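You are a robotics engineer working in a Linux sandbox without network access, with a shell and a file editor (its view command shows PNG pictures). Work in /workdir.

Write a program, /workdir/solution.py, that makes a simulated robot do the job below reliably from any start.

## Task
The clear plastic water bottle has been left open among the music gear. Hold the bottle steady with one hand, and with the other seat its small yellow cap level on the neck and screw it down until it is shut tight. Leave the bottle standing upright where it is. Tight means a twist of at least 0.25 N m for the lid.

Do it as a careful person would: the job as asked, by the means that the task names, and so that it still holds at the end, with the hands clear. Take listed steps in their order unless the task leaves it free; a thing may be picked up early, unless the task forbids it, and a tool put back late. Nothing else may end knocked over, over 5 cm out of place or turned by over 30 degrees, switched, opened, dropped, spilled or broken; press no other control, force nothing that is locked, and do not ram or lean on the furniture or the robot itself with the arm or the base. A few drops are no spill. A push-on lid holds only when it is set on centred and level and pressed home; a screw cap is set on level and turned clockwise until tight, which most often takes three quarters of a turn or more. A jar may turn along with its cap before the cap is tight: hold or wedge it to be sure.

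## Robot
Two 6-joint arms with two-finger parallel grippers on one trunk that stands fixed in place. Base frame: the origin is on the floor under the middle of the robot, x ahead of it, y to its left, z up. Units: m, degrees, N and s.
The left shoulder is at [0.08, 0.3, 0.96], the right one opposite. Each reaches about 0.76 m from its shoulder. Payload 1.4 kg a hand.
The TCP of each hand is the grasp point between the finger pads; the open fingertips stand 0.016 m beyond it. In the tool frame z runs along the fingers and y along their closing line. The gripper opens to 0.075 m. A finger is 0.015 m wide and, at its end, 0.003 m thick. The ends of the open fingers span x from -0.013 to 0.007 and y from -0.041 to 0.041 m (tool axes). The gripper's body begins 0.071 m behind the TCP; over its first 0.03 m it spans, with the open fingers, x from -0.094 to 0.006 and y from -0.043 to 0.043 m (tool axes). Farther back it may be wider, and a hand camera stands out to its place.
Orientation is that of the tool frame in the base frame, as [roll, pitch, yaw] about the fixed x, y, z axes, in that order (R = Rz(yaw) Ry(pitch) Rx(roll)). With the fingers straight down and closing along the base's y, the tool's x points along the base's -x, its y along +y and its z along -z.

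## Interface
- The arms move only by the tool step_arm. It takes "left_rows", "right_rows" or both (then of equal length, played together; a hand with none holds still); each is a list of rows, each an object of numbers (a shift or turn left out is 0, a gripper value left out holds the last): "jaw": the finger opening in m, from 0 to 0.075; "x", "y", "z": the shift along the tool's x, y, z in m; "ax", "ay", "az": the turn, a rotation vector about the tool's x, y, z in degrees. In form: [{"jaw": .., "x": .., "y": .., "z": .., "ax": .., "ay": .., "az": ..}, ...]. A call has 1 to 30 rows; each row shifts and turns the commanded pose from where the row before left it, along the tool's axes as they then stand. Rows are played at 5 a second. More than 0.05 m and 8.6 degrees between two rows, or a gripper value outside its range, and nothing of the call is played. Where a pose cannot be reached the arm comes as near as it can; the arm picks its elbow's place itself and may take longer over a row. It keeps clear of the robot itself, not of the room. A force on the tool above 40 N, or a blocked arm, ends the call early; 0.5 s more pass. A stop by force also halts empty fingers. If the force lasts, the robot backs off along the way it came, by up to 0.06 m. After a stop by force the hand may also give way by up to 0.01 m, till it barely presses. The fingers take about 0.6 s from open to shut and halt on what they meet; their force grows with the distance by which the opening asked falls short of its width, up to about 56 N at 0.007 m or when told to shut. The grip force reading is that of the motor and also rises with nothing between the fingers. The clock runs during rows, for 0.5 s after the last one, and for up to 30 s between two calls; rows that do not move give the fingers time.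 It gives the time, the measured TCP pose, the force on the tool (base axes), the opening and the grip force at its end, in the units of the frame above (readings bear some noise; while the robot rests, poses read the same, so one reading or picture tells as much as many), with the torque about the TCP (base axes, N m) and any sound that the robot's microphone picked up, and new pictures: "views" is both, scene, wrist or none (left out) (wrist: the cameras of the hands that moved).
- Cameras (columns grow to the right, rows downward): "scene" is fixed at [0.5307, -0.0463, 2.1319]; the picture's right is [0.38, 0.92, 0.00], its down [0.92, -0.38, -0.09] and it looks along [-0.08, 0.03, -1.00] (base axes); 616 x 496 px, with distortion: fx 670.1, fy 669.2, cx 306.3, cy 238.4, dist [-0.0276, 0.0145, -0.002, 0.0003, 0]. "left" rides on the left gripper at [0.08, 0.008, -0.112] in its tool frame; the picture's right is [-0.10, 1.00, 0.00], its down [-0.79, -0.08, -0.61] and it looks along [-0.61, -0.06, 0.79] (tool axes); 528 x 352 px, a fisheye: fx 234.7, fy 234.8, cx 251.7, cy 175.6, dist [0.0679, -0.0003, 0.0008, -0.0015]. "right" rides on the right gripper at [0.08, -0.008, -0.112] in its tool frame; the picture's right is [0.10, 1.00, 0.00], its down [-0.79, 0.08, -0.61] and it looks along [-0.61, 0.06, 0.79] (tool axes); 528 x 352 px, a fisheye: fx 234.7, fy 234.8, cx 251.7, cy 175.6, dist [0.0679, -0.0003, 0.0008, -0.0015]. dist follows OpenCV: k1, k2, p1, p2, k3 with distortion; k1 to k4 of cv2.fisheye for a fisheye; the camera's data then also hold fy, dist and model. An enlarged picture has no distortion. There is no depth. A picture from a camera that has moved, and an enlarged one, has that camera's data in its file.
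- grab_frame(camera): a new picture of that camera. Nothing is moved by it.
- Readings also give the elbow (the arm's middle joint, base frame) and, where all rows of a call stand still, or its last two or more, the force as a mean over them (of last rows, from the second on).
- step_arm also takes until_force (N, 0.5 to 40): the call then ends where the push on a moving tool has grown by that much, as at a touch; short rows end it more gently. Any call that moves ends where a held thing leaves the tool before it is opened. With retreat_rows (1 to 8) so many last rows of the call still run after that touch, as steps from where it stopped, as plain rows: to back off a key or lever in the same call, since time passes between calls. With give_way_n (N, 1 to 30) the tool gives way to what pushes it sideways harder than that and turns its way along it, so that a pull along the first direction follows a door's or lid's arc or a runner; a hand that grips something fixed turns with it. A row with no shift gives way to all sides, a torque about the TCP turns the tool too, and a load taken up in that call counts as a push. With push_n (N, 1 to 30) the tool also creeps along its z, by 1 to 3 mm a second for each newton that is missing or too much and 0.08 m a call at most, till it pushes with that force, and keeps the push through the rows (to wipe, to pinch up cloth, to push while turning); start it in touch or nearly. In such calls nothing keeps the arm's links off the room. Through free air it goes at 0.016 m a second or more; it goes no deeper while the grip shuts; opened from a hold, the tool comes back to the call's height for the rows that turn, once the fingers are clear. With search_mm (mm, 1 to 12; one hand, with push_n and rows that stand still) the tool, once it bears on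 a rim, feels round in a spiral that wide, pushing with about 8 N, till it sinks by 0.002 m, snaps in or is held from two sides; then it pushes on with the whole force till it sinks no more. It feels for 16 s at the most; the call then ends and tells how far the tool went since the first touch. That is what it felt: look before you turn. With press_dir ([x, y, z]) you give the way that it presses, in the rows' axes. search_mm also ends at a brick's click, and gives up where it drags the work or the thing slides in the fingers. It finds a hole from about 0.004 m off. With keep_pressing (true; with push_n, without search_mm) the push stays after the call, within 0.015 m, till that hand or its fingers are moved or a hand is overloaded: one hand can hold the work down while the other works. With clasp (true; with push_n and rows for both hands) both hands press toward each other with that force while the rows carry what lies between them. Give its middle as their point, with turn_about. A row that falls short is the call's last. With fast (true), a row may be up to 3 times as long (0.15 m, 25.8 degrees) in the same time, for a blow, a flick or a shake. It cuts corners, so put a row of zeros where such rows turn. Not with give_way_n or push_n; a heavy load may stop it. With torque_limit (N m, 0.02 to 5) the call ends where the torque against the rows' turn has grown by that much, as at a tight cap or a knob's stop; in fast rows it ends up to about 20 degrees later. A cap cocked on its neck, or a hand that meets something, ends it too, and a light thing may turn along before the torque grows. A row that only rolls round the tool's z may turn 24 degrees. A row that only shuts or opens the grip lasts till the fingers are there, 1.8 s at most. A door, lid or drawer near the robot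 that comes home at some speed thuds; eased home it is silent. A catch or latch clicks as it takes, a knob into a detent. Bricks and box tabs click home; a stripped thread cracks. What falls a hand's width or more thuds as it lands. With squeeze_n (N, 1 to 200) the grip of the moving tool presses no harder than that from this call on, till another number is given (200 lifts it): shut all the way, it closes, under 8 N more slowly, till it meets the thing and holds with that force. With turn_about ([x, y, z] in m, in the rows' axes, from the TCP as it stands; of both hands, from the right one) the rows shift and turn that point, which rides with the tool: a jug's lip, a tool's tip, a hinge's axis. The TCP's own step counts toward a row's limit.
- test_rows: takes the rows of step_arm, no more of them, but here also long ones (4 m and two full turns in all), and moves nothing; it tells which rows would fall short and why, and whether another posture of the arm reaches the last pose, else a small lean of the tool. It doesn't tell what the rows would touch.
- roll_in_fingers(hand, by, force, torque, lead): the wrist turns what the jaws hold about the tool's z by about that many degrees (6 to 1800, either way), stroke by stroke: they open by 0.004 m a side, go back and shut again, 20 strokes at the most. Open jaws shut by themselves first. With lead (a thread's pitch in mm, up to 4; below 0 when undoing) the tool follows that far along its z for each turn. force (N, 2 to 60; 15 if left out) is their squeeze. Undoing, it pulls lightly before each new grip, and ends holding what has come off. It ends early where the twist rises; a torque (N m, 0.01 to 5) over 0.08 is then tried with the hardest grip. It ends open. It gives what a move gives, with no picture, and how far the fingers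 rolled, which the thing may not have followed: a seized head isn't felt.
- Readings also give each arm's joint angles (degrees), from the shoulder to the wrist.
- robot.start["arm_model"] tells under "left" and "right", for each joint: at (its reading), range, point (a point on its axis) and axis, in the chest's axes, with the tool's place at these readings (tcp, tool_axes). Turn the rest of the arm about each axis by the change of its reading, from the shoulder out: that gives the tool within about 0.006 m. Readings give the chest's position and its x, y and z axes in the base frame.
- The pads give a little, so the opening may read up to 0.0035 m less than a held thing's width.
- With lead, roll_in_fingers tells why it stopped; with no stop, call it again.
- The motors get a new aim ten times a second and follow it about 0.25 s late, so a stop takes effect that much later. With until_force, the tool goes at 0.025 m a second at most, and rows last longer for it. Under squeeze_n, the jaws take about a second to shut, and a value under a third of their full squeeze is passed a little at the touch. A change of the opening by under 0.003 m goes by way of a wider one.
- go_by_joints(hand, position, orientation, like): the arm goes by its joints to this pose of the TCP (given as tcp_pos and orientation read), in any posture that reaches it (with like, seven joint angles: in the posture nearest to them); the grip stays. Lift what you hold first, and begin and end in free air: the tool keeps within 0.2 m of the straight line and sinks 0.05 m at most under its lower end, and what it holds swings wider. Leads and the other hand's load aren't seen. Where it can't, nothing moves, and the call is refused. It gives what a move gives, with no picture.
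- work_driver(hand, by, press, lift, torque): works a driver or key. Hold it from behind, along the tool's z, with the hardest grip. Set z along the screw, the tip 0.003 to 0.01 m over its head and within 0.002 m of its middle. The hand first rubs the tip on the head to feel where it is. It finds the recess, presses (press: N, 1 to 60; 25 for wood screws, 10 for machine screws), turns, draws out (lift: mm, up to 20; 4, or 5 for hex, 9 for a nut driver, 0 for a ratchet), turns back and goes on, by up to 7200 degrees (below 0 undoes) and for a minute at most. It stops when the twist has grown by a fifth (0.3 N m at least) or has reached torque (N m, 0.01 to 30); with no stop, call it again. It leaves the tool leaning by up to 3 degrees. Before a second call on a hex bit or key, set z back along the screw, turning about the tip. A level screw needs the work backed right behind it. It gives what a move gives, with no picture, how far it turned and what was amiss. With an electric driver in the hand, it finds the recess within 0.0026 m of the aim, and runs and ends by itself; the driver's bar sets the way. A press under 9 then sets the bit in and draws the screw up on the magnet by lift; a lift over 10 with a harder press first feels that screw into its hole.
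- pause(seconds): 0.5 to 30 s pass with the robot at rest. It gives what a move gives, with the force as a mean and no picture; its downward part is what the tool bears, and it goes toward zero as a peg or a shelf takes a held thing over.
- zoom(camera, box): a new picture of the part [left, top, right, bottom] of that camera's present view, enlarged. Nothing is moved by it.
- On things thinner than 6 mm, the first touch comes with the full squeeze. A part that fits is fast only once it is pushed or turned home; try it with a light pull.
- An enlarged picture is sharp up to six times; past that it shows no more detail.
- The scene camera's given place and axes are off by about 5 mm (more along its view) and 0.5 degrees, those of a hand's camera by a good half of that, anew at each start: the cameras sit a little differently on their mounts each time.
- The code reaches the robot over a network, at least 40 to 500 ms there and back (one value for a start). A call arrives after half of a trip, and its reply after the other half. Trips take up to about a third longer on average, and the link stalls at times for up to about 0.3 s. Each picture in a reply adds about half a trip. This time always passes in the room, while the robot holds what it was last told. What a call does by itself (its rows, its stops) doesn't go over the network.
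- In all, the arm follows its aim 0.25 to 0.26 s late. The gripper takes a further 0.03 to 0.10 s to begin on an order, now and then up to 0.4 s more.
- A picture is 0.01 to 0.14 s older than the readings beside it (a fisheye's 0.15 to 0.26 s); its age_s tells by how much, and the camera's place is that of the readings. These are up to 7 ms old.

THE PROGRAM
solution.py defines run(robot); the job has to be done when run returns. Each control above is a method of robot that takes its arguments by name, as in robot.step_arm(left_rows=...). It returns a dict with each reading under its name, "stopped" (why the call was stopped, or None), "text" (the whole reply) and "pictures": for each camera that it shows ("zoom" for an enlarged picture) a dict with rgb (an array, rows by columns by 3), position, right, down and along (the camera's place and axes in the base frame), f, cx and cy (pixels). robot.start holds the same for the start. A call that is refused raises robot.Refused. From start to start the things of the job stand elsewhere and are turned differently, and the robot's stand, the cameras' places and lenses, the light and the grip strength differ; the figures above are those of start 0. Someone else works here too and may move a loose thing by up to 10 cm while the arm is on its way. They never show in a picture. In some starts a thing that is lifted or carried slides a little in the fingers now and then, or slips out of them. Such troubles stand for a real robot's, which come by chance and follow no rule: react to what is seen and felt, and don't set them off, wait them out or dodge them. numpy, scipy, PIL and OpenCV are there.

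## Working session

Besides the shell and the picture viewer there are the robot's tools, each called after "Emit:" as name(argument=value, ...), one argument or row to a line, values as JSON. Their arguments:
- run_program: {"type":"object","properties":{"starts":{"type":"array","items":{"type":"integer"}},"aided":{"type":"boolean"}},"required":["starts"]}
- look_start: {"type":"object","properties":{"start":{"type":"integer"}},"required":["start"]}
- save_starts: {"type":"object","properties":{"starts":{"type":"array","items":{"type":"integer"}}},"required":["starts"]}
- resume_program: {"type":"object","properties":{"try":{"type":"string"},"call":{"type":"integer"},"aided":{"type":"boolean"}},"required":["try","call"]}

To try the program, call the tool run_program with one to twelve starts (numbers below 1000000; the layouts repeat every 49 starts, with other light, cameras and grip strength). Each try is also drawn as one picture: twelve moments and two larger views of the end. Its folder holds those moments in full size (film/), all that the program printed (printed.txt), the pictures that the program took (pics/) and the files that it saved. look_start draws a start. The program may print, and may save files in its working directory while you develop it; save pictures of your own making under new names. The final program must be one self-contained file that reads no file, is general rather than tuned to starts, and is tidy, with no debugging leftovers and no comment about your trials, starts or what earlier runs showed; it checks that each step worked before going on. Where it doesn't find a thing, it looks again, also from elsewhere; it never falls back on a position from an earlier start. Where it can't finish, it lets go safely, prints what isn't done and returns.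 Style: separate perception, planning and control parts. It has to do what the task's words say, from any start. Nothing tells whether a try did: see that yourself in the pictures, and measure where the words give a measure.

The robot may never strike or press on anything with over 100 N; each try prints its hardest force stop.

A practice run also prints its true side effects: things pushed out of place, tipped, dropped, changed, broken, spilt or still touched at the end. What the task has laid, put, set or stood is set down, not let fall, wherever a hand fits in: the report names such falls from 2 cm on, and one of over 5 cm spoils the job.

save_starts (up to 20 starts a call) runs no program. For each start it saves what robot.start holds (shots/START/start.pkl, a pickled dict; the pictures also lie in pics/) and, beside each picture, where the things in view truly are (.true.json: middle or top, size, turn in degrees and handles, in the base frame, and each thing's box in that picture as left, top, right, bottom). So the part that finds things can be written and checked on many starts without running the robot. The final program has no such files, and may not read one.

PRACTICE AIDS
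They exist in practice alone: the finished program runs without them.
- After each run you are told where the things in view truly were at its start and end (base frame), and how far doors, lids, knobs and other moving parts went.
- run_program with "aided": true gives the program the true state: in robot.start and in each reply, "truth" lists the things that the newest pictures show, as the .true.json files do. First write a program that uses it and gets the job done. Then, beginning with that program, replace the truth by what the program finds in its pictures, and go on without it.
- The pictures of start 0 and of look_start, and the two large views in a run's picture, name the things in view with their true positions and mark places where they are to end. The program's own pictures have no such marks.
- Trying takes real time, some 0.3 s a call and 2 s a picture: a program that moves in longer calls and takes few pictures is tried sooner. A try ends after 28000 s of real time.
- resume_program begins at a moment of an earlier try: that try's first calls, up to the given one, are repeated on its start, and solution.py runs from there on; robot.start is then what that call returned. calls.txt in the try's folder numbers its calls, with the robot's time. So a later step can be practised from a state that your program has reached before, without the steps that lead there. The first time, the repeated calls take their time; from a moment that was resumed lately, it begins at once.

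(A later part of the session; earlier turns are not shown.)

```bash
cd /workdir && cat src/f_job.py
```

```text
# ---------------------------------------------------------------- the job

PINCH_SQUEEZE, TWIST_SQUEEZE, HOLD_SQUEEZE = 25, 35, 30
CAP_GAPS, BOTTLE_GAPS = (0.027, 0.034), (0.054, 0.066)
# The twist is read with the wrist's friction in it, about 0.12 N m.
FIRM_TWIST, HARD_TWIST = 0.45, 0.65
CLOCKWISE, TURN_STEP, THREAD_TURN, LONGEST_TURN = -1, 8.0, 330.0, 600.0
# The neck's distance from the camera is the least sure measure, so each new seating takes it for a little more or less.
DEPTH_TRIALS = (0.0, 0.0015, -0.0015, 0.003, -0.003, 0.0)
ATTEMPTS = 6


def grips(arm, gaps):
    return arm.jaw == 0.0 and gaps[0] < arm.gap < gaps[1]


def offset_of(seat):
    """How far off the bottle's axis (m) and how aslant (degrees) a cap with this pose in the bottle's frame is."""
    return np.hypot(*seat.p[:2]), angle_between(seat.axis, UP)


def centred(bottle, cap):
    """The bottle's pose, moved under the cap if that is round the neck: the cap shows better than the ring."""
    x, y, rim = bottle.inverse().point(cap.p)
    return bottle.moved(bottle.R @ [x, y, 0.0]) if rim < ROUND_NECK and np.hypot(x, y) < 0.01 else bottle


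class Job:
    """The steps of the job. Each hand works in the frame of its own readings, on what its own camera shows."""

    def __init__(self, robot):
        link = Link(robot)
        self.arms = {hand: Arm(link, hand) for hand in HANDS}
        self.cameras = {hand: Camera(link, hand, self.arms[hand]) for hand in HANDS}
        self.scene = Camera(link, "scene")
        self.foot = self.cap_place = None     # where the bottle and the cap stand on the desk
        self.watch = {}                       # how cameras at rest saw the bottle
        self.pinch = self.grasp = None        # how the cap was taken, and its pose in that hand while it is held
        self.origin = None                    # the cap's pose on the desk, as that hand saw it
        self.neck = self.hold_azimuth = None  # the bottle's pose as that hand sees it, and whence the other holds it
        self.seat = None                      # the cap's pose in the bottle's frame
        self.stroke = self.turned = 0.0       # the angle of a stroke, and how far the cap has been turned in all
        self.ready = self.cap_on = self.tight = False

    @property
    def capper(self):
        return self.arms[self.pinch.hand]

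    @property
    def holder(self):
        return self.arms[other(self.pinch.hand)]

    def work(self):
        if not self.ready:
            self.get_ready()
        self.fetch_cap()
        self.capper.move(waiting_pose(self.pinch.hand, self.foot, self.pinch.lean))
        self.hold_bottle()
        self.cap_bottle()

    # ------------------------------------------------------------ looking round

    def get_ready(self):
        for hand, arm in self.arms.items():
            arm.move(arm.pose.moved(max(TABLE_Z + 0.23 - arm.pose.p[2], 0.0) * UP), 0.04)
            for azimuth in (0, -30, 30):
                arm.move(Pose(np.array([0.38, side_of(hand) * 0.27, 1.1]), tool_axes(azimuth, 62)), 0.04, LOOSE_OPENING)
                self.cameras[hand].calibrate()
                if self.cameras[hand].mount_support > 0.85:
                    break
            say('calibrated', hand, self.cameras[hand].mount_support, self.cameras[hand].mount_error)  #D
            arm.move(lookout_pose(hand, 0), 0.04)
        self.ready = True

    def survey(self, mark, hands, not_at=None):
        """The foot of the cap or the bottle, found by the fixed camera or else by these hands from post after post."""
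        fit = self.scene.search(mark, not_at)
        if fit is not None and fit.support < SURE_SUPPORT:
            if not any(self.cameras[hand].sight(mark, upright(fit.foot), 0.03) for hand in hands):
                fit = None
        for post, hand in product(range(len(LOOKOUTS)), hands):
            if fit is None:
                self.arms[hand].enter(lookout_pose(hand, post), 0.04)
                fit = self.cameras[hand].search(mark, not_at)
                self.arms[hand].leave()
        say('survey', 'cap' if mark is CAP else 'bottle', fit and fit.foot, true=True)  #D
        return None if fit is None else fit.foot

    def find_bottle(self, hands, cap):
        """Find the bottle, and do not take the cap at the given point for its ring."""
        foot = self.survey(CAPPED_RING, hands) if self.cap_on else self.survey(RING, hands, cap)
        if foot is None:
            raise Trouble("the bottle is not to be seen")
        self.foot = foot

    def watch_bottle(self, idle_hand):
        """Note how the cameras that are to stay put see the bottle."""
        fits = {camera: camera.sight(RING, upright(self.foot), 0.025) for camera in (self.scene, self.cameras[idle_hand])}
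        self.watch = {camera: fit for camera, fit in fits.items() if fit is not None}

    def check_bottle(self):
        """The bottle may be hidden by the hand, but it may not show anywhere else than before."""
        for camera, before in self.watch.items():
            now = camera.sight(RING, before.pose)
            if now is not None and np.linalg.norm(now.foot - before.foot) < 0.015:
                return
        for camera, before in self.watch.items():
            now = camera.search(RING, self.cap_place + CAP.height * UP)
            if now is not None and np.linalg.norm(now.foot - before.foot) > 0.015:
                raise Trouble("the bottle has been moved")

    def bottle_stands(self):
        return any(camera.sight(RING, upright(self.foot), 0.025) for camera in (self.scene, *self.cameras.values()))

    # ------------------------------------------------------------ the cap on the desk

    def fetch_cap(self):
        """Take the cap with a hand that can put it on; first shift it if it lies where that hand cannot get at it."""
        for _ in range(3):
            on_bottle = None if self.neck is None else self.foot + LIP_HEIGHT * UP
            place = self.survey(CAP, () if self.cap_on else HANDS, on_bottle)
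            self.cap_on = place is None and on_bottle is not None
            if self.cap_on:
                return
            if place is None:
                raise Trouble("the cap is not to be seen")
            self.cap_place, self.turned = place, 0.0
            self.find_bottle(HANDS, place + CAP.height * UP)
            cap, able = upright(place), able_hands(self.foot)
            worth, pinch = plan_pick(cap, self.foot, able)
            say('plan', worth, pinch)  #D
            if worth < ENOUGH:
                first_pinch, spot = plan_shift(cap, self.foot, able, self.bare_desk_test())
                say('shift', first_pinch, spot)  #D
                if first_pinch is not None:
                    self.take_cap(first_pinch)
                    self.put_cap_down(spot)
                    self.capper.move(lookout_pose(first_pinch.hand, 0), 0.04)
                    continue
            if worth < SCANT:
                break
            self.take_cap(pinch)
            self.capper.leave()
            return
        raise Trouble("no hand can get at the cap")

    def bare_desk_test(self):
        tests = [bare_desk(camera.wide(), self.cap_place, self.foot) for camera in (self.scene, *self.cameras.values())]
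        return lambda way: any(test(way) for test in tests)

    def take_cap(self, pinch):
        arm, camera = self.arms[pinch.hand], self.cameras[pinch.hand]
        high, low = plan_approach(pinch, upright(self.cap_place), self.foot)
        self.watch_bottle(other(pinch.hand))
        arm.move(high, 0.04, PINCH_OPENING)
        self.check_bottle()
        arm.enter(low, 0.025)
        rep(arm, 'low')  #D
        self.check_bottle()
        cap = camera.measure(cap_outline, upright(self.cap_place + 0.008 * UP), CAP.height, 0.025, 0.035, 7.0)
        if cap is None:
            raise Trouble("the cap is no longer where it was seen")
        foot = self.foot + cap.p - self.cap_place
        worth, pinch = best_pinch([replace(pinch, azimuth=pinch.azimuth + more) for more in range(-12, 13, 2)], cap, foot)
        say('replan', worth, pinch)  #D
        arm.enter(pinch.pose(cap, 0.028), 0.01)
        cap = camera.measure(cap_outline, cap, CAP.height, 0.022, 0.007, 4.0)
        if cap is None:
            raise Trouble("the cap is no longer where it was seen")
        self.pinch, self.origin = pinch, cap
        arm.enter(pinch.pose(cap, 0.008), 0.006)
        self.close_on(cap, pinch.pose(cap), PINCH_SQUEEZE)

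    def close_on(self, cap, tool, squeeze):
        """Go the last bit to this tool pose and pinch the cap."""
        arm = self.capper
        arm.move(tool, 0.0025)
        arm.settle(tool, 0.0015, 0.0012)
        rep(arm, 'at cap', tool)  #D
        if arm.pose.gap_to(tool)[0] > 0.004:
            raise Trouble("the hand does not get to the cap")
        arm.grip(squeeze)
        rep(arm, 'pinched')  #D
        if not grips(arm, CAP_GAPS):
            raise Trouble("the fingers missed the cap")
        self.grasp = arm.pose.inverse() @ cap

    def put_cap_down(self, spot):
        """Carry the cap low over the desk to a spot and set it down there."""
        arm = self.capper
        target = placing(arm.pose, self.grasp, self.origin.moved(spot - self.cap_place))
        arm.move(arm.pose.moved((target.p[2] + SLIDE_LIFT - arm.pose.p[2]) * UP), 0.005)
        arm.move(target.moved(SLIDE_LIFT * UP), 0.012)
        arm.way_in = [*plan_approach(self.pinch, upright(spot), self.foot), target.moved(0.03 * UP)]
        arm.move(target, 0.003, press=0.006)
        rep(arm, 'set down', target)  #D
        arm.release(PINCH_OPENING)
        self.grasp, self.cap_place = None, spot
        arm.leave()

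    # ------------------------------------------------------------ the bottle

    def hold_bottle(self):
        for _ in range(3):
            try:
                return self.take_bottle()
            except Trouble as trouble:
                print(f"Looking for the bottle again: {trouble}.")
                self.release_bottle()
                self.find_bottle([self.holder.hand], self.grasp and self.capper.pose.point(self.grasp.p))
                if capping_margin(self.pinch.hand, self.pinch.lean, self.foot) < ENOUGH:
                    break
                self.capper.move(waiting_pose(self.pinch.hand, self.foot, self.pinch.lean))
        raise Trouble("the bottle could not be taken hold of")

    def take_bottle(self):
        arm, camera = self.holder, self.cameras[self.holder.hand]
        _, azimuth = plan_hold(arm.hand, self.foot)
        bottle = upright(self.foot)
        arm.move(within_reach(arm.hand, hold_pose(bottle, azimuth, 0.075, 0.17)), 0.04, WIDE_OPENING)
        bottle = camera.measure(ring_outline, bottle.moved(0.01 * UP), RING.height, 0.02, 0.045, 6.0)
        for back, stride, reach, tilt in ((HOLD_RUN_UP, 0.025, 0.022, 6.0), (0.045, 0.008, 0.007, 3.0)):
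            if bottle is not None:
                arm.enter(hold_pose(bottle, azimuth, back), stride)
                rep(arm, 'run-up', hold_pose(bottle, azimuth, back))  #D
                bottle = camera.measure(bottle_outline, bottle, 0.125, 0.085, reach, tilt)
        if bottle is None:
            raise Trouble("the bottle is no longer where it was seen")
        arm.way_in[-1] = hold_pose(bottle, azimuth, HOLD_RUN_UP)
        for back, across in ((0.035, 0.002), (0.0, 0.0015)):
            arm.move(hold_pose(bottle, azimuth, back), 0.008)
            arm.settle(hold_pose(bottle, azimuth, back), across, 0.004)
        rep(arm, 'at bottle', hold_pose(bottle, azimuth))  #D
        arm.grip(HOLD_SQUEEZE)
        rep(arm, 'holding')  #D
        if not grips(arm, BOTTLE_GAPS):
            raise Trouble("the fingers missed the bottle")
        self.hold_azimuth = azimuth

    def release_bottle(self):
        self.holder.release(WIDE_OPENING)
        self.holder.leave()
        self.holder.move(lookout_pose(self.holder.hand, 0), 0.04)

    # ------------------------------------------------------------ the cap on the bottle

    def cap_bottle(self):
        self.come_over_neck()
        if self.cap_on:
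            self.pinch_again(CLOCKWISE)
        for farther in DEPTH_TRIALS:
            if not self.cap_on:
                self.line_cap_up(farther)
                self.lower_cap(farther)
            if self.is_seated() and self.screw_cap():
                return
            self.lift_cap_off()
        raise Trouble("the cap does not take the thread")

    def look_at_neck(self, reach=0.006, farther=0.0):
        """Measure anew the bottle's pose and the cap's, in the hand or on the neck."""
        self.capper.rest()
        camera, tool = self.cameras[self.pinch.hand], self.capper.pose
        for widen in (1.0, 2.0):
            neck = camera.measure(ring_outline, self.neck, RING.height, 0.022, widen * reach, 3.0 * widen)
            if neck is None:
                continue
            cap, roll = (neck @ self.seat, 3.0) if self.grasp is None else (between_pads(tool @ self.grasp, tool), 0.1)
            cap = camera.measure(held_cap_outline, cap, CAP.height, 0.02, 0.005 * widen, (roll * widen, 5.0 * widen))
            if cap is not None:
                seat = neck.inverse() @ cap  #D
                say('neck', seat.p, np.radians(seat.axis[:2] * 3.283), 'h', tool.inverse().point(cap.p), true=True)  #D
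                self.neck = centred(neck.moved(farther * heading(azimuth_of(tool.axis))), cap)
                self.seat, self.grasp = self.neck.inverse() @ cap, self.grasp and tool.inverse() @ cap
                return
        if neck is not None and self.grasp is None:
            self.cap_on = False
        raise Trouble(f"the {'cap' if neck else 'neck'} is not where it should be")

    def over_neck(self, height):
        """The tool's pose that has the held cap on the bottle's axis, with its rim at this height."""
        return placing(self.capper.pose, self.grasp, self.neck @ upright(height * UP))

    def stroke_start(self, tools, least=0.0):
        """Choose the next stroke from these tool poses round the neck; return the pose with which it begins."""
        self.stroke, start = plan_stroke(self.pinch.hand, tools, self.neck, self.hold_azimuth)
        if self.stroke < least:
            raise Trouble("the neck is out of reach")
        say('stroke', self.stroke, 'az %.0f lean %.0f slack %.0f' % (azimuth_of(start.axis), angle_between(start.axis, -self.neck.axis), 1e3 * slack(self.pinch.hand, start)))  #D
        return start

    def come_over_neck(self):
        arm = self.capper
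        ring = self.foot + self.origin.p - self.cap_place + RING.height * UP
        self.neck = upright(ring - RING.height * self.origin.axis, self.origin.axis)
        self.seat = upright(RIM_SEATED * UP)
        start = self.stroke_start([replace(self.pinch, bank=0.0).pose(self.neck, LIP_HEIGHT)])
        for lift in (0.055, 0.035):
            arm.enter(within_reach(arm.hand, start.moved(lift * UP - 0.01 * heading(azimuth_of(start.axis)))), 0.02)
        self.look_at_neck(0.022)

    def line_cap_up(self, farther):
        """Bring the held cap level and centred just over the neck."""
        arm = self.capper
        target = self.stroke_start([self.over_neck(LIP_HEIGHT + 0.005)]).moved(0.009 * self.neck.axis)
        for tries in range(5):
            arm.move(target, 0.004)
            arm.settle(target, 0.001 if tries else 0.003, 0.0025)
            rep(arm, 'line up', target)  #D
            self.look_at_neck(farther=farther)
            off, slant = offset_of(self.seat)
            if tries and off < 0.0012 and slant < 2.0:
                return
            target = self.over_neck(LIP_HEIGHT + 0.0045)

    def lower_cap(self, farther):
        """Lower the cap onto the thread and press by degrees; give up if it tips or stays on the lip."""
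        self.cap_on = True
        for height, press in ((LIP_HEIGHT - 0.003, 0.0), (RIM_SEATED, 0.003), (RIM_SEATED, 0.008), (RIM_SEATED, 0.012)):
            self.capper.move(self.over_neck(height), 0.0015, press=press)
            rep(self.capper, 'seated')  #D
            self.look_at_neck(farther=farther)
            off, slant = offset_of(self.seat)
            if self.is_seated() or slant > 5.0 or off > 0.0035 or (press and self.seat.p[2] > ROUND_NECK):
                return

    def is_seated(self, height=RIM_SEATED):
        off, slant = offset_of(self.seat)
        return self.seat.p[2] < height + 0.0013 and off < 0.004 and slant < 6.0

    def twist(self, sense):
        """Turn the cap through one stroke; tell whether it came to resist."""
        arm, start, twists = self.capper, self.capper.pose, []
        angles = np.linspace(0.0, self.stroke, int(np.ceil(self.stroke / TURN_STEP)) + 1)
        for before, angle in zip(angles, angles[1:]):
            path = [start.spun(self.neck, sense * part) for part in np.linspace(before, angle, 3)[1:]]
            arm.trace(path, press=0.005 if sense == CLOCKWISE else 0.0)
            self.turned -= sense * (angle - before)
            twists.append(arm.reading("torque") @ self.neck.axis)
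            turned(self, angle)  #D
            if twists[-1] > HARD_TWIST or sum(twist > FIRM_TWIST for twist in twists) >= 3:
                return True
        return False

    def open_pinch(self):
        """Let go of the cap on the neck, and look how it sits."""
        self.neck = self.neck.moved((self.capper.pose @ self.grasp).p - (self.neck @ self.seat).p)
        self.capper.release(LOOSE_OPENING)
        self.grasp = None
        self.look_at_neck()

    def pinch_again(self, sense):
        """Swing the open hand round the cap on the neck, and pinch it for a stroke in this sense."""
        arm = self.capper
        start = self.stroke_start([Pinch(arm.hand, 0.0, lean).pose(self.neck, self.seat.p[2]) for lean in TURN_LEANS], 10.0)
        start = self.neck.inverse() @ start.spun(self.neck, 0.0 if sense == CLOCKWISE else -self.stroke)
        arm.move(self.neck @ start.moved(0.003 * UP), 0.004, LOOSE_OPENING)
        self.look_at_neck(0.008)
        self.close_on(self.neck @ self.seat, self.neck @ start, TWIST_SQUEEZE)

    def screw_cap(self):
        """Turn stroke by stroke until the cap resists; tell whether it then sits level and all the way down."""
        while True:
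            resists = self.twist(CLOCKWISE)
            self.open_pinch()
            self.tight = resists and self.is_seated(RIM_TIGHT)
            if self.tight:
                return True
            if resists or self.turned > LONGEST_TURN:
                self.pinch_again(-CLOCKWISE)
                return False
            self.pinch_again(CLOCKWISE)

    def lift_cap_off(self):
        """Turn the cap back as far as it may have been screwed on, and lift it off the neck."""
        self.turned = min(self.turned, THREAD_TURN)
        while self.turned > 0:
            self.twist(-CLOCKWISE)
            self.open_pinch()
            self.pinch_again(-CLOCKWISE if self.turned > 0 else CLOCKWISE)
        self.turned = 0.0
        self.capper.move(self.capper.pose.moved((LIP_HEIGHT + 0.01 - self.seat.p[2]) * self.neck.axis), 0.003)
        self.look_at_neck()
        if self.seat.p[2] < LIP_HEIGHT:
            raise Trouble("the cap does not come off the neck")
        self.cap_on = False

    # ------------------------------------------------------------ ending

    def put_cap_back(self):
        """Set the held cap down where it came from, or on bare desk nearby if the bottle is now too close to that."""
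        spot = plan_return(self.pinch, self.cap_place, self.foot, self.bare_desk_test())
        for pose in plan_approach(self.pinch, upright(spot), self.foot):
            self.capper.move(pose, 0.025)
        self.put_cap_down(spot)

    def withdraw(self):
        """Leave the cap on the neck or on the desk and the bottle standing, and take the hands away."""
        if self.pinch is not None:
            arm = self.capper
            if self.grasp is not None and grips(arm, CAP_GAPS) and not self.cap_on:
                arm.leave()
                arm.move(lookout_pose(arm.hand, 0))
                self.release_bottle()
                self.put_cap_back()
            self.grasp = None
            arm.release(PINCH_OPENING)
            if arm.way_in:
                arm.move(arm.pose.moved(np.clip(arm.way_in[-1].p[2] - arm.pose.p[2], 0.0, 0.025) * UP), 0.008)
            arm.leave()
            arm.move(lookout_pose(arm.hand, 0), 0.04)
            self.release_bottle()
        for hand, arm in self.arms.items():
            arm.leave()
            if self.ready:
                arm.move(lookout_pose(hand, 0), 0.04)


def attempt(step):
    """Tell whether a step worked, and say why if it did not."""
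    try:
        step()
    except Trouble as trouble:
        print(f"Setback: {trouble}.")
        if STOP_AT_TROUBLE: raise  #D
        return False
    return True


def run(robot):
    job = Job(robot)
    for _ in range(ATTEMPTS):
        attempt(job.work)
        hands_clear = any(attempt(job.withdraw) for _ in range(3))
        if job.tight or not hands_clear:
            break
    print("The cap is screwed on tight." if job.tight else "Not done: the cap is not screwed on tight.")
    if not hands_clear:
        print("Not done: the hands could not be taken clear.")
    elif job.foot is not None:
        print("The bottle stands free." if job.bottle_stands() else "Not done: the bottle is not seen standing in its place.")
```

```bash
cd /workdir && cat dev/dbg.py dev/stop.py dev/pinchsteps.py dev/sum.sh dev/show.py dev/pics.py; echo ------; cat dev/ov.py dev/cases.py dev/t_var.py; echo -----; cat dev/t_m.py dev/t_m2.py dev/lay.py; ls runs | tail -60
```

```text
import pickle,sys
np.set_printoptions(precision=1,suppress=True,linewidth=200)
LOG=[]; LINES=[]; NOW={'truth':{}, 'clock':0,'n':0,'said':''}; STOP_AT_TROUBLE=False
def fmt(a,n=1): return '['+' '.join('%.*f'%(n,x) for x in np.ravel(a))+']'
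def out(s): LINES.append('%3d %5.1f %s'%(NOW['n'],NOW['clock'],s))
def tr():
    return ' | '+' '.join('%s%s y%.0f t%d'%(k[0],fmt(np.array(t['centre'])*1e3,0),t['yaw'],t['tilt']) for k,t in NOW['truth'].items())
def say(*a,true=False):
    out(' '.join(fmt(x*1e3) if isinstance(x,np.ndarray) else '%.3f'%x if isinstance(x,float) else 'Pinch(%s az%.0f l%.0f b%.0f)'%(x.hand,x.azimuth,x.lean,x.bank) if isinstance(x,Pinch) else str(x) for x in a)+(tr() if true else ''))
def rep(A,tag,T=None):
    j=joints_for(A.hand,A.pose)
    out('%-9s %s p%s e%s %s F%s T%s g%.1f el%.0f'%(tag,A.hand[0],fmt(A.pose.p*1e3),fmt((A.pose.p-A.aim.p)*1e3),'miss%s %.1f'%(fmt((A.pose.p-T.p)*1e3),A.pose.gap_to(T)[1]) if T else '',fmt(A.reading('contact_force'),0),fmt(A.reading('torque'),2),A.gap*1e3,-1 if j is None else j[2]))
def turned(job,angle):
    A=job.capper; r=A.link.readings; h=job.holder.hand
    out('  turn %.0f T%s F%s g%.1f H%s'%(angle,fmt(A.reading('torque'),2),fmt(r[A.hand+'_contact_force'],0),A.gap*1e3,fmt(r[h+'_torque'],2)))
LEADS=[]
def leads(A,was,path,press):
    js=[joints_for(A.hand,x) for x in ([was]+list(path))[-2:]+[A.aim,A.pose,was]]
    if all(j is not None for j in js): LEADS.append((NOW['n'],A.hand,press,len(path),*js))
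class Spy:
    def __init__(s,r): s._r=r; s.start=r.start; s.Refused=r.Refused; s.note(r.start,'start')
    def note(s,r,name):
        NOW['clock']=r.get('clock',NOW['clock'])
        for t in r.get('truth',[]):
            if t['name'] in('lid','water bottle'):
                old=NOW['truth'].get(t['name'])
                if old and np.linalg.norm(np.subtract(old['centre'],t['centre']))>.012 and t['centre'][2]<.87: out('TRUTH %s %s -> %s tilt %s'%(t['name'],old['centre'],t['centre'],t['tilt']))
                NOW['truth'][t['name']]=t
        if r.get('pictures'):
            LOG.append((str(NOW['n']),{'pictures':{k:{**p,'rgb':cv2.imencode('.png',np.ascontiguousarray(p['rgb']))[1]} for k,p in r['pictures'].items()},'truth':r.get('truth')}))
        if r.get('stopped'): out('STOPPED '+r['stopped'][:200])
        for l in r.get('text','').split('\n'):
            if any(w in l.lower() for w in('sound','thud','crack','click','short','near as')): out('TEXT '+l[:200])
    def __getattr__(s,name):
        def call(**k):
            r=getattr(s._r,name)(**k); NOW['n']+=1; s.note(r,name); return r
        return call
_run=run; _print=print
def print(*a): out('PRINT '+' '.join(map(str,a))); _print(*a)
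def run(robot):
    try: _run(Spy(robot))
    finally:
        open('trace.txt','w').write('\n'.join(LINES)+'\n'); pickle.dump(LEADS,open('leads.pkl','wb')); pickle.dump(LOG,open('log.pkl','wb')); _print('calls',NOW['n'],'clock',NOW['clock'])
STOP_AT_TROUBLE=True
def _run(robot):
    link=Link(robot); A=Arm(link,'left')
    for jaw in (None,.038,.034,.031,.028,.024,.018):
        if jaw: robot.step_arm(left_rows=[{'jaw':jaw},{}],squeeze_n=25)
        r=link.call('pause',seconds=.5); rep(A,'step')
        z=robot.zoom(camera='left',box=[175,20,335,180]); say('z',true=True)
#!/bin/bash
# sum.sh RUN [starts...]
cd /workdir; r=$1; shift
for d in $( [ $# -gt 0 ] && for s in "$@"; do echo runs/${r}_start$s; done || ls -d runs/${r}_start*); do echo "== $d"
grep -h ' plan \|shift\|PRINT\|TEXT\|STOP' $d/trace.txt | cut -c1-170
grep -h TRUTH $d/trace.txt | grep -v 'lid.*0\.7[6-9][0-9]*\] tilt [0-9]$\|lid.*0\.8[0-9]*\] tilt [0-9]$'
echo -n "  min support: "; for o in cap_outline ring_outline held_cap_outline bottle_outline; do echo -n "$o $(grep -h " fit $o" $d/trace.txt | awk '{print $5}' | sort -n | head -1) "; done
echo " lineups $(grep -c 'line up' $d/trace.txt) presses $(grep -c ' seated' $d/trace.txt)"
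echo -n "  twist: "; grep '  turn' $d/trace.txt | tail -8 | sed 's/.*turn \([0-9]*\) T\[[^ ]* [^ ]* \([^]]*\)\].*/\1:\2/' | tr '\n' ' '; echo "n=$(grep -c '  turn' $d/trace.txt)"; grep ' neck ' $d/trace.txt | tail -1
done
import sys,pickle,numpy as np,cv2,glob
# usage: show.py out ncols scale run:call,call ...
out=sys.argv[1]; n=int(sys.argv[2]); sc=float(sys.argv[3]); ims=[]; cache={}
for a in sys.argv[4:]:
    run,tags=a.split(':')
    if run not in cache: cache[run]=pickle.load(open(f'runs/{run}/log.pkl','rb'))
    for tag in tags.split(','):
      for t,r in cache[run]:
        if t==tag:
            for k,p in r['pictures'].items():
                im=cv2.imdecode(p['rgb'],1)[...,::-1]; f=sc*500/max(im.shape); im=cv2.resize(im,None,fx=f,fy=f,interpolation=cv2.INTER_AREA)
                if p['position'][2]<1.4 and p['down'][2]>0: im=im[::-1,::-1]
                im=np.ascontiguousarray(im); cv2.putText(im,run[4:]+' '+tag,(5,18),0,0.5,(0,255,0),1); ims.append(im)
H=max(i.shape[0] for i in ims);W=max(i.shape[1] for i in ims)
ims=[cv2.copyMakeBorder(i,0,H-i.shape[0],0,W-i.shape[1],0) for i in ims]
while len(ims)%n: ims.append(np.zeros_like(ims[0]))
cv2.imwrite(out,np.vstack([np.hstack(ims[i:i+n]) for i in range(0,len(ims),n)]))
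import sys,json,cv2,numpy as np
# pics.py out ncols size rundir n,n,n
out,n,size,run=sys.argv[1],int(sys.argv[2]),int(sys.argv[3]),sys.argv[4]; ims=[]
for t in sys.argv[5].split(','):
    im=cv2.imread(f'runs/{run}/pics/{int(t):03d}_zoom.png'); j=json.load(open(f'runs/{run}/pics/{int(t):03d}_zoom.json'))
    if j['position'][2]<1.4 and j['down'][2]>0: im=im[::-1,::-1]
    im=cv2.resize(np.ascontiguousarray(im),(size,size),interpolation=cv2.INTER_AREA); cv2.putText(im,t,(5,18),0,.5,(0,255,0),1); ims.append(im)
while len(ims)%n: ims.append(np.zeros_like(ims[0]))
cv2.imwrite(out,np.vstack([np.hstack(ims[i:i+n]) for i in range(0,len(ims),n)]))
------
import sys,pickle,re; sys.path.insert(0,'dev')
def say(*a,**k): pass
for f in ('a_head','b_percep'): exec(open(f'src/{f}.py').read())
np.set_printoptions(precision=1,suppress=True,linewidth=200)
_c={}
def get(run,n):
    if run not in _c: _c[run]=dict(pickle.load(open(f'runs/{run}/log.pkl','rb')))
    p=dict(list(_c[run][str(n)]['pictures'].values())[0]); p['rgb']=cv2.imdecode(p['rgb'],1); return View(p)
def traced(run,n,name):
    for l in open(f'runs/{run}/trace.txt'):
        w=l.split()
        if w[0]==str(n) and w[2]=='fit' and w[3]==name:
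            a=[np.array(x.split(),float) for x in re.findall(r'\[([^]]*)\]',l)]
            return upright(a[0]/1e3,unit(np.append(np.radians(a[2]),1)))
def draw(v,outline,pose,height):
    im=np.clip(v.rgb*1.6,0,255).astype(np.uint8).copy(); sc=v.scale(pose.point(height*UP)); reach=max(.0003*sc,3)
    for e in outline(v,pose):
        px=v.project(pose.point(e.points)); off,cl=find_edges(v,e,px,reach,True)
        for p,o,c in zip(px,off,cl):
            cv2.circle(im,tuple(map(int,p)),2,(0,255,0) if c>.6 and abs(o)<max(.00025*sc,1.2) else (255,0,0) if c>.6 else (0,100,255),-1)
    if v.eye[2]<1.4 and v.axes[1][2]>0: im=im[::-1,::-1]
    return cv2.resize(im,(500,500))[...,::-1]
if __name__=='__main__':
    ims=[]
    for run,n,o,h,r,t in (('022_start11017',49,cap_outline,CAP.height,.007,4),('022_start3008',124,ring_outline,.2,.006,3),('022_start3008',177,ring_outline,.2,.006,3)):
        v=get(run,n); pr=traced(run,n,o.__name__)
        for k in (1,2.5):
            f=fit_outline(v,o,pr,h,r*k,r*.75*k,t*k); print(run,n,k,f.support,(f.pose.point(h*UP)-pr.point(h*UP))*1e3,np.degrees(f.pose.axis[:2]))
        ims.append(draw(v,o,f.pose,h))
    cv2.imwrite('dev/t.png',np.hstack(ims))
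# collect the logged close looks as (run, call, outline name, live support, live pose)
import glob,re,pickle,sys; sys.path.insert(0,'dev')
from ov import *
def cases(names,runs='runs/0[12][789012]_*'):
    for d in sorted(glob.glob(runs)):
        try: T=open(d+'/trace.txt').read().split('\n')
        except OSError: continue
        for l in T:
            w=l.split()
            if len(w)>4 and w[2]=='fit' and w[3] in names:
                a=[np.array(x.split(),float) for x in re.findall(r'\[([^]]*)\]',l)]
                yield d[5:],int(w[0]),w[3],float(w[4]),upright(a[0]/1e3,unit(np.append(np.radians(a[2]),1)))
from cases import *
from multiprocessing import Pool
def near_top(view,pose,colour,n=40):
    return edge_along(view,pose,arc(view,pose,*CAP_PROFILE[-1],65,n),UP,colour,.0012)
def sil(colour,w): return lambda v,p:[silhouette(v,p,CAP_PROFILE,120,colour,w)]
def both(c1,w,c2): return lambda v,p:[silhouette(v,p,CAP_PROFILE,120,c1,w),near_top(v,p,c2)]
Y2=(5.,0,0,0); YS=(3.3,0,0,1.5)
def nofar(c1,w,c2,r=.0138,h=.013,half=70):
    def o(v,p):
        e=silhouette(v,p,CAP_PROFILE,130,c1,w); k=e.points[:,2]<.0115
        return [Edge(e.points[k],e.normals[k],c1,w),edge_along(v,p,arc(v,p,r,h,half,44),UP,c2,w)]
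    return o
V={'cap_outline':{'old':cap_outline,'nofarY':nofar(YELLOW,.002,Y2),'nofarYS':nofar(YS,.002,(5.,0,0,1.))},
   'held_cap_outline':{'old':held_cap_outline,'nofar':nofar(YELLOW_OR_SHADE,.0012,YELLOW_OR_SHADE),'nofarYS':nofar(YS,.0012,YS),'nofar3':nofar(YS,.0012,YS,.0138,.0131,60)}}
def job(c):
    r,n,name,sup,pose=c; v=get(r,n); out={}
    s=unit(pose.p-v.eye); side=unit(np.cross(UP,s)); piv=CAP.height*UP
    for k,o in V[name].items():
        R=[]
        for d in (-4,0,4):
            Rm=turn(np.radians(d)*side)@pose.R; pr=Pose(pose.point(piv)-Rm@piv,Rm)
            f=fit_outline(v,o,pr,CAP.height,.006,.005,4.)
            R.append([f.support,np.degrees(np.cross(pose.axis,f.pose.axis)@side),(f.pose.point(piv)-pose.point(piv))@s*1e3,(f.pose.p-pose.p)[2]*1e3])
        out[k]=np.array(R)
    return c,out
if __name__=='__main__':
  for name in V:
    C=list(cases((name,),'runs/0[12][892]_*')); C=C if name=='cap_outline' else C[::5]
    with Pool(2) as P: res=P.map(job,C,4)
    print(name,len(C))
    for k in V[name]:
        A=np.array([o[k] for c,o in res]); O=np.array([o['old'][[o['old'][:,0].argmax()]*3] for c,o in res]); sp=np.ptp(A[:,:,1],axis=1)
        print('  %-8s sup min %.2f p10 %.2f med %.2f | pitch spread med %.1f p90 %.1f max %.1f | depth spread p90 %.1f| vs old pitch %.1f±%.1f depth %.1f±%.1f z %.2f'%(k,A[:,:,0].min(),np.percentile(A[:,:,0],10),np.median(A[:,:,0]),np.median(sp),np.percentile(sp,90),sp.max(),np.percentile(np.ptp(A[:,:,2],axis=1),90),np.median((A-O)[:,1,1]),np.std((A-O)[:,1,1]),np.median((A-O)[:,1,2]),np.std((A-O)[:,1,2]),np.median((A-O)[:,1,3])))
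  for c in cases(('held_cap_outline',),'runs/022_start8033'):
    if c[1] in (41,44,50): print(c[1],{k:a[:,1] for k,a in job(c)[1].items()})
-----
import sys; sys.path.insert(0,'dev')
def say(*a,**k): pass
for f in ('a_head','b_percep','c_kin','d_plan'): exec(open(f'src/{f}.py').read())
from lay import layout
for s in range(49):
    B,C=layout(s); foot=np.array([*B[:2],.75]); cap=upright([*C[:2],.75]); o=[]
    for h in HANDS:
        w,p=plan_pick(cap,foot,[(h,54.)]); o.append('%s cap%3.0f pick%3.0f'%(h[0],capping_margin(h,54,foot)*1e3,w*1e3))
    print('%2d'%s,*o,end=' | ' if s%3<2 else '\n')
import sys; sys.path.insert(0,'dev')
def say(*a,**k): pass
for f in ('a_head','b_percep','c_kin','d_plan'): exec(open(f'src/{f}.py').read())
from lay import layout
def d(p,cap,foot):
    T=p.pose(cap); j=joints_for(p.hand,T)
    return '%s az%4.0f b%3.0f sl%3.0f room%3.0f el%3.0f'%(p.hand[0],p.azimuth,p.bank,slack(p.hand,T)*1e3,bottle_room(p.hand,T,foot)*1e3,-1 if j is None else j[2])
for s in range(49):
    foot,C=layout(s); cap=upright(C); able=able_hands(foot)
    w,p=plan_pick(cap,foot,able)
    if w<.02:
        q,spot=plan_shift(cap,foot,able,lambda way:True)
        print('%2d'%s,np.round(foot[:2],3),np.round(C[:2],3),'w%3.0f'%(w*1e3),d(p,cap,foot),'| shift',*((d(q,cap,foot),np.round((spot-C)[:2]*1e3),'->',d(plan_pick(upright(spot),foot,able)[1],upright(spot),foot)) if q else [None]))
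import json,glob,numpy as np,pickle
def layout(s):
    B=C=None
    for f in glob.glob(f'/workdir/shots/{s}/pics/*.true.json'):
        for t in json.load(open(f))['things']:
            if t['name']=='water bottle': B=np.array([*t['centre'][:2],.75])
            if t['name']=='lid': C=np.array([*t['centre'][:2],.75])
    if C is None:
        for f in glob.glob(f'/workdir/shots/{s}/pics/*.true.json'):
            for t in json.load(open(f))['things']:
                if t['name']=='tape recorder': C=np.array([t['centre'][0]+.063,t['centre'][1]-.431,.75])
    return B,C
015_start21
015_start42
015_start47
015_start8
016_start19
016_start20
017_start1
018_start0
018_start2
018_start3
018_start4
018_start7
018_start9
019_start10
019_start11
019_start13
019_start19
019_start20
019_start9
020_start11
020_start9
021_start11
021_start9
022_start10041
022_start1005
022_start11017
022_start12022
022_start2006
022_start3008
022_start4016
022_start5024
022_start6028
022_start7030
022_start8033
022_start9039
023_start10041
023_start11017
023_start2006
023_start3008
023_start5024
023_start8033
024_start15
024_start18
024_start22
024_start27
024_start28
024_start29
024_start30
024_start31
024_start32
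024_start33
024_start5
024_start6
025_start29
025_start30
026_start1000
026_start29
026_start30
026_start79
027_start79
```

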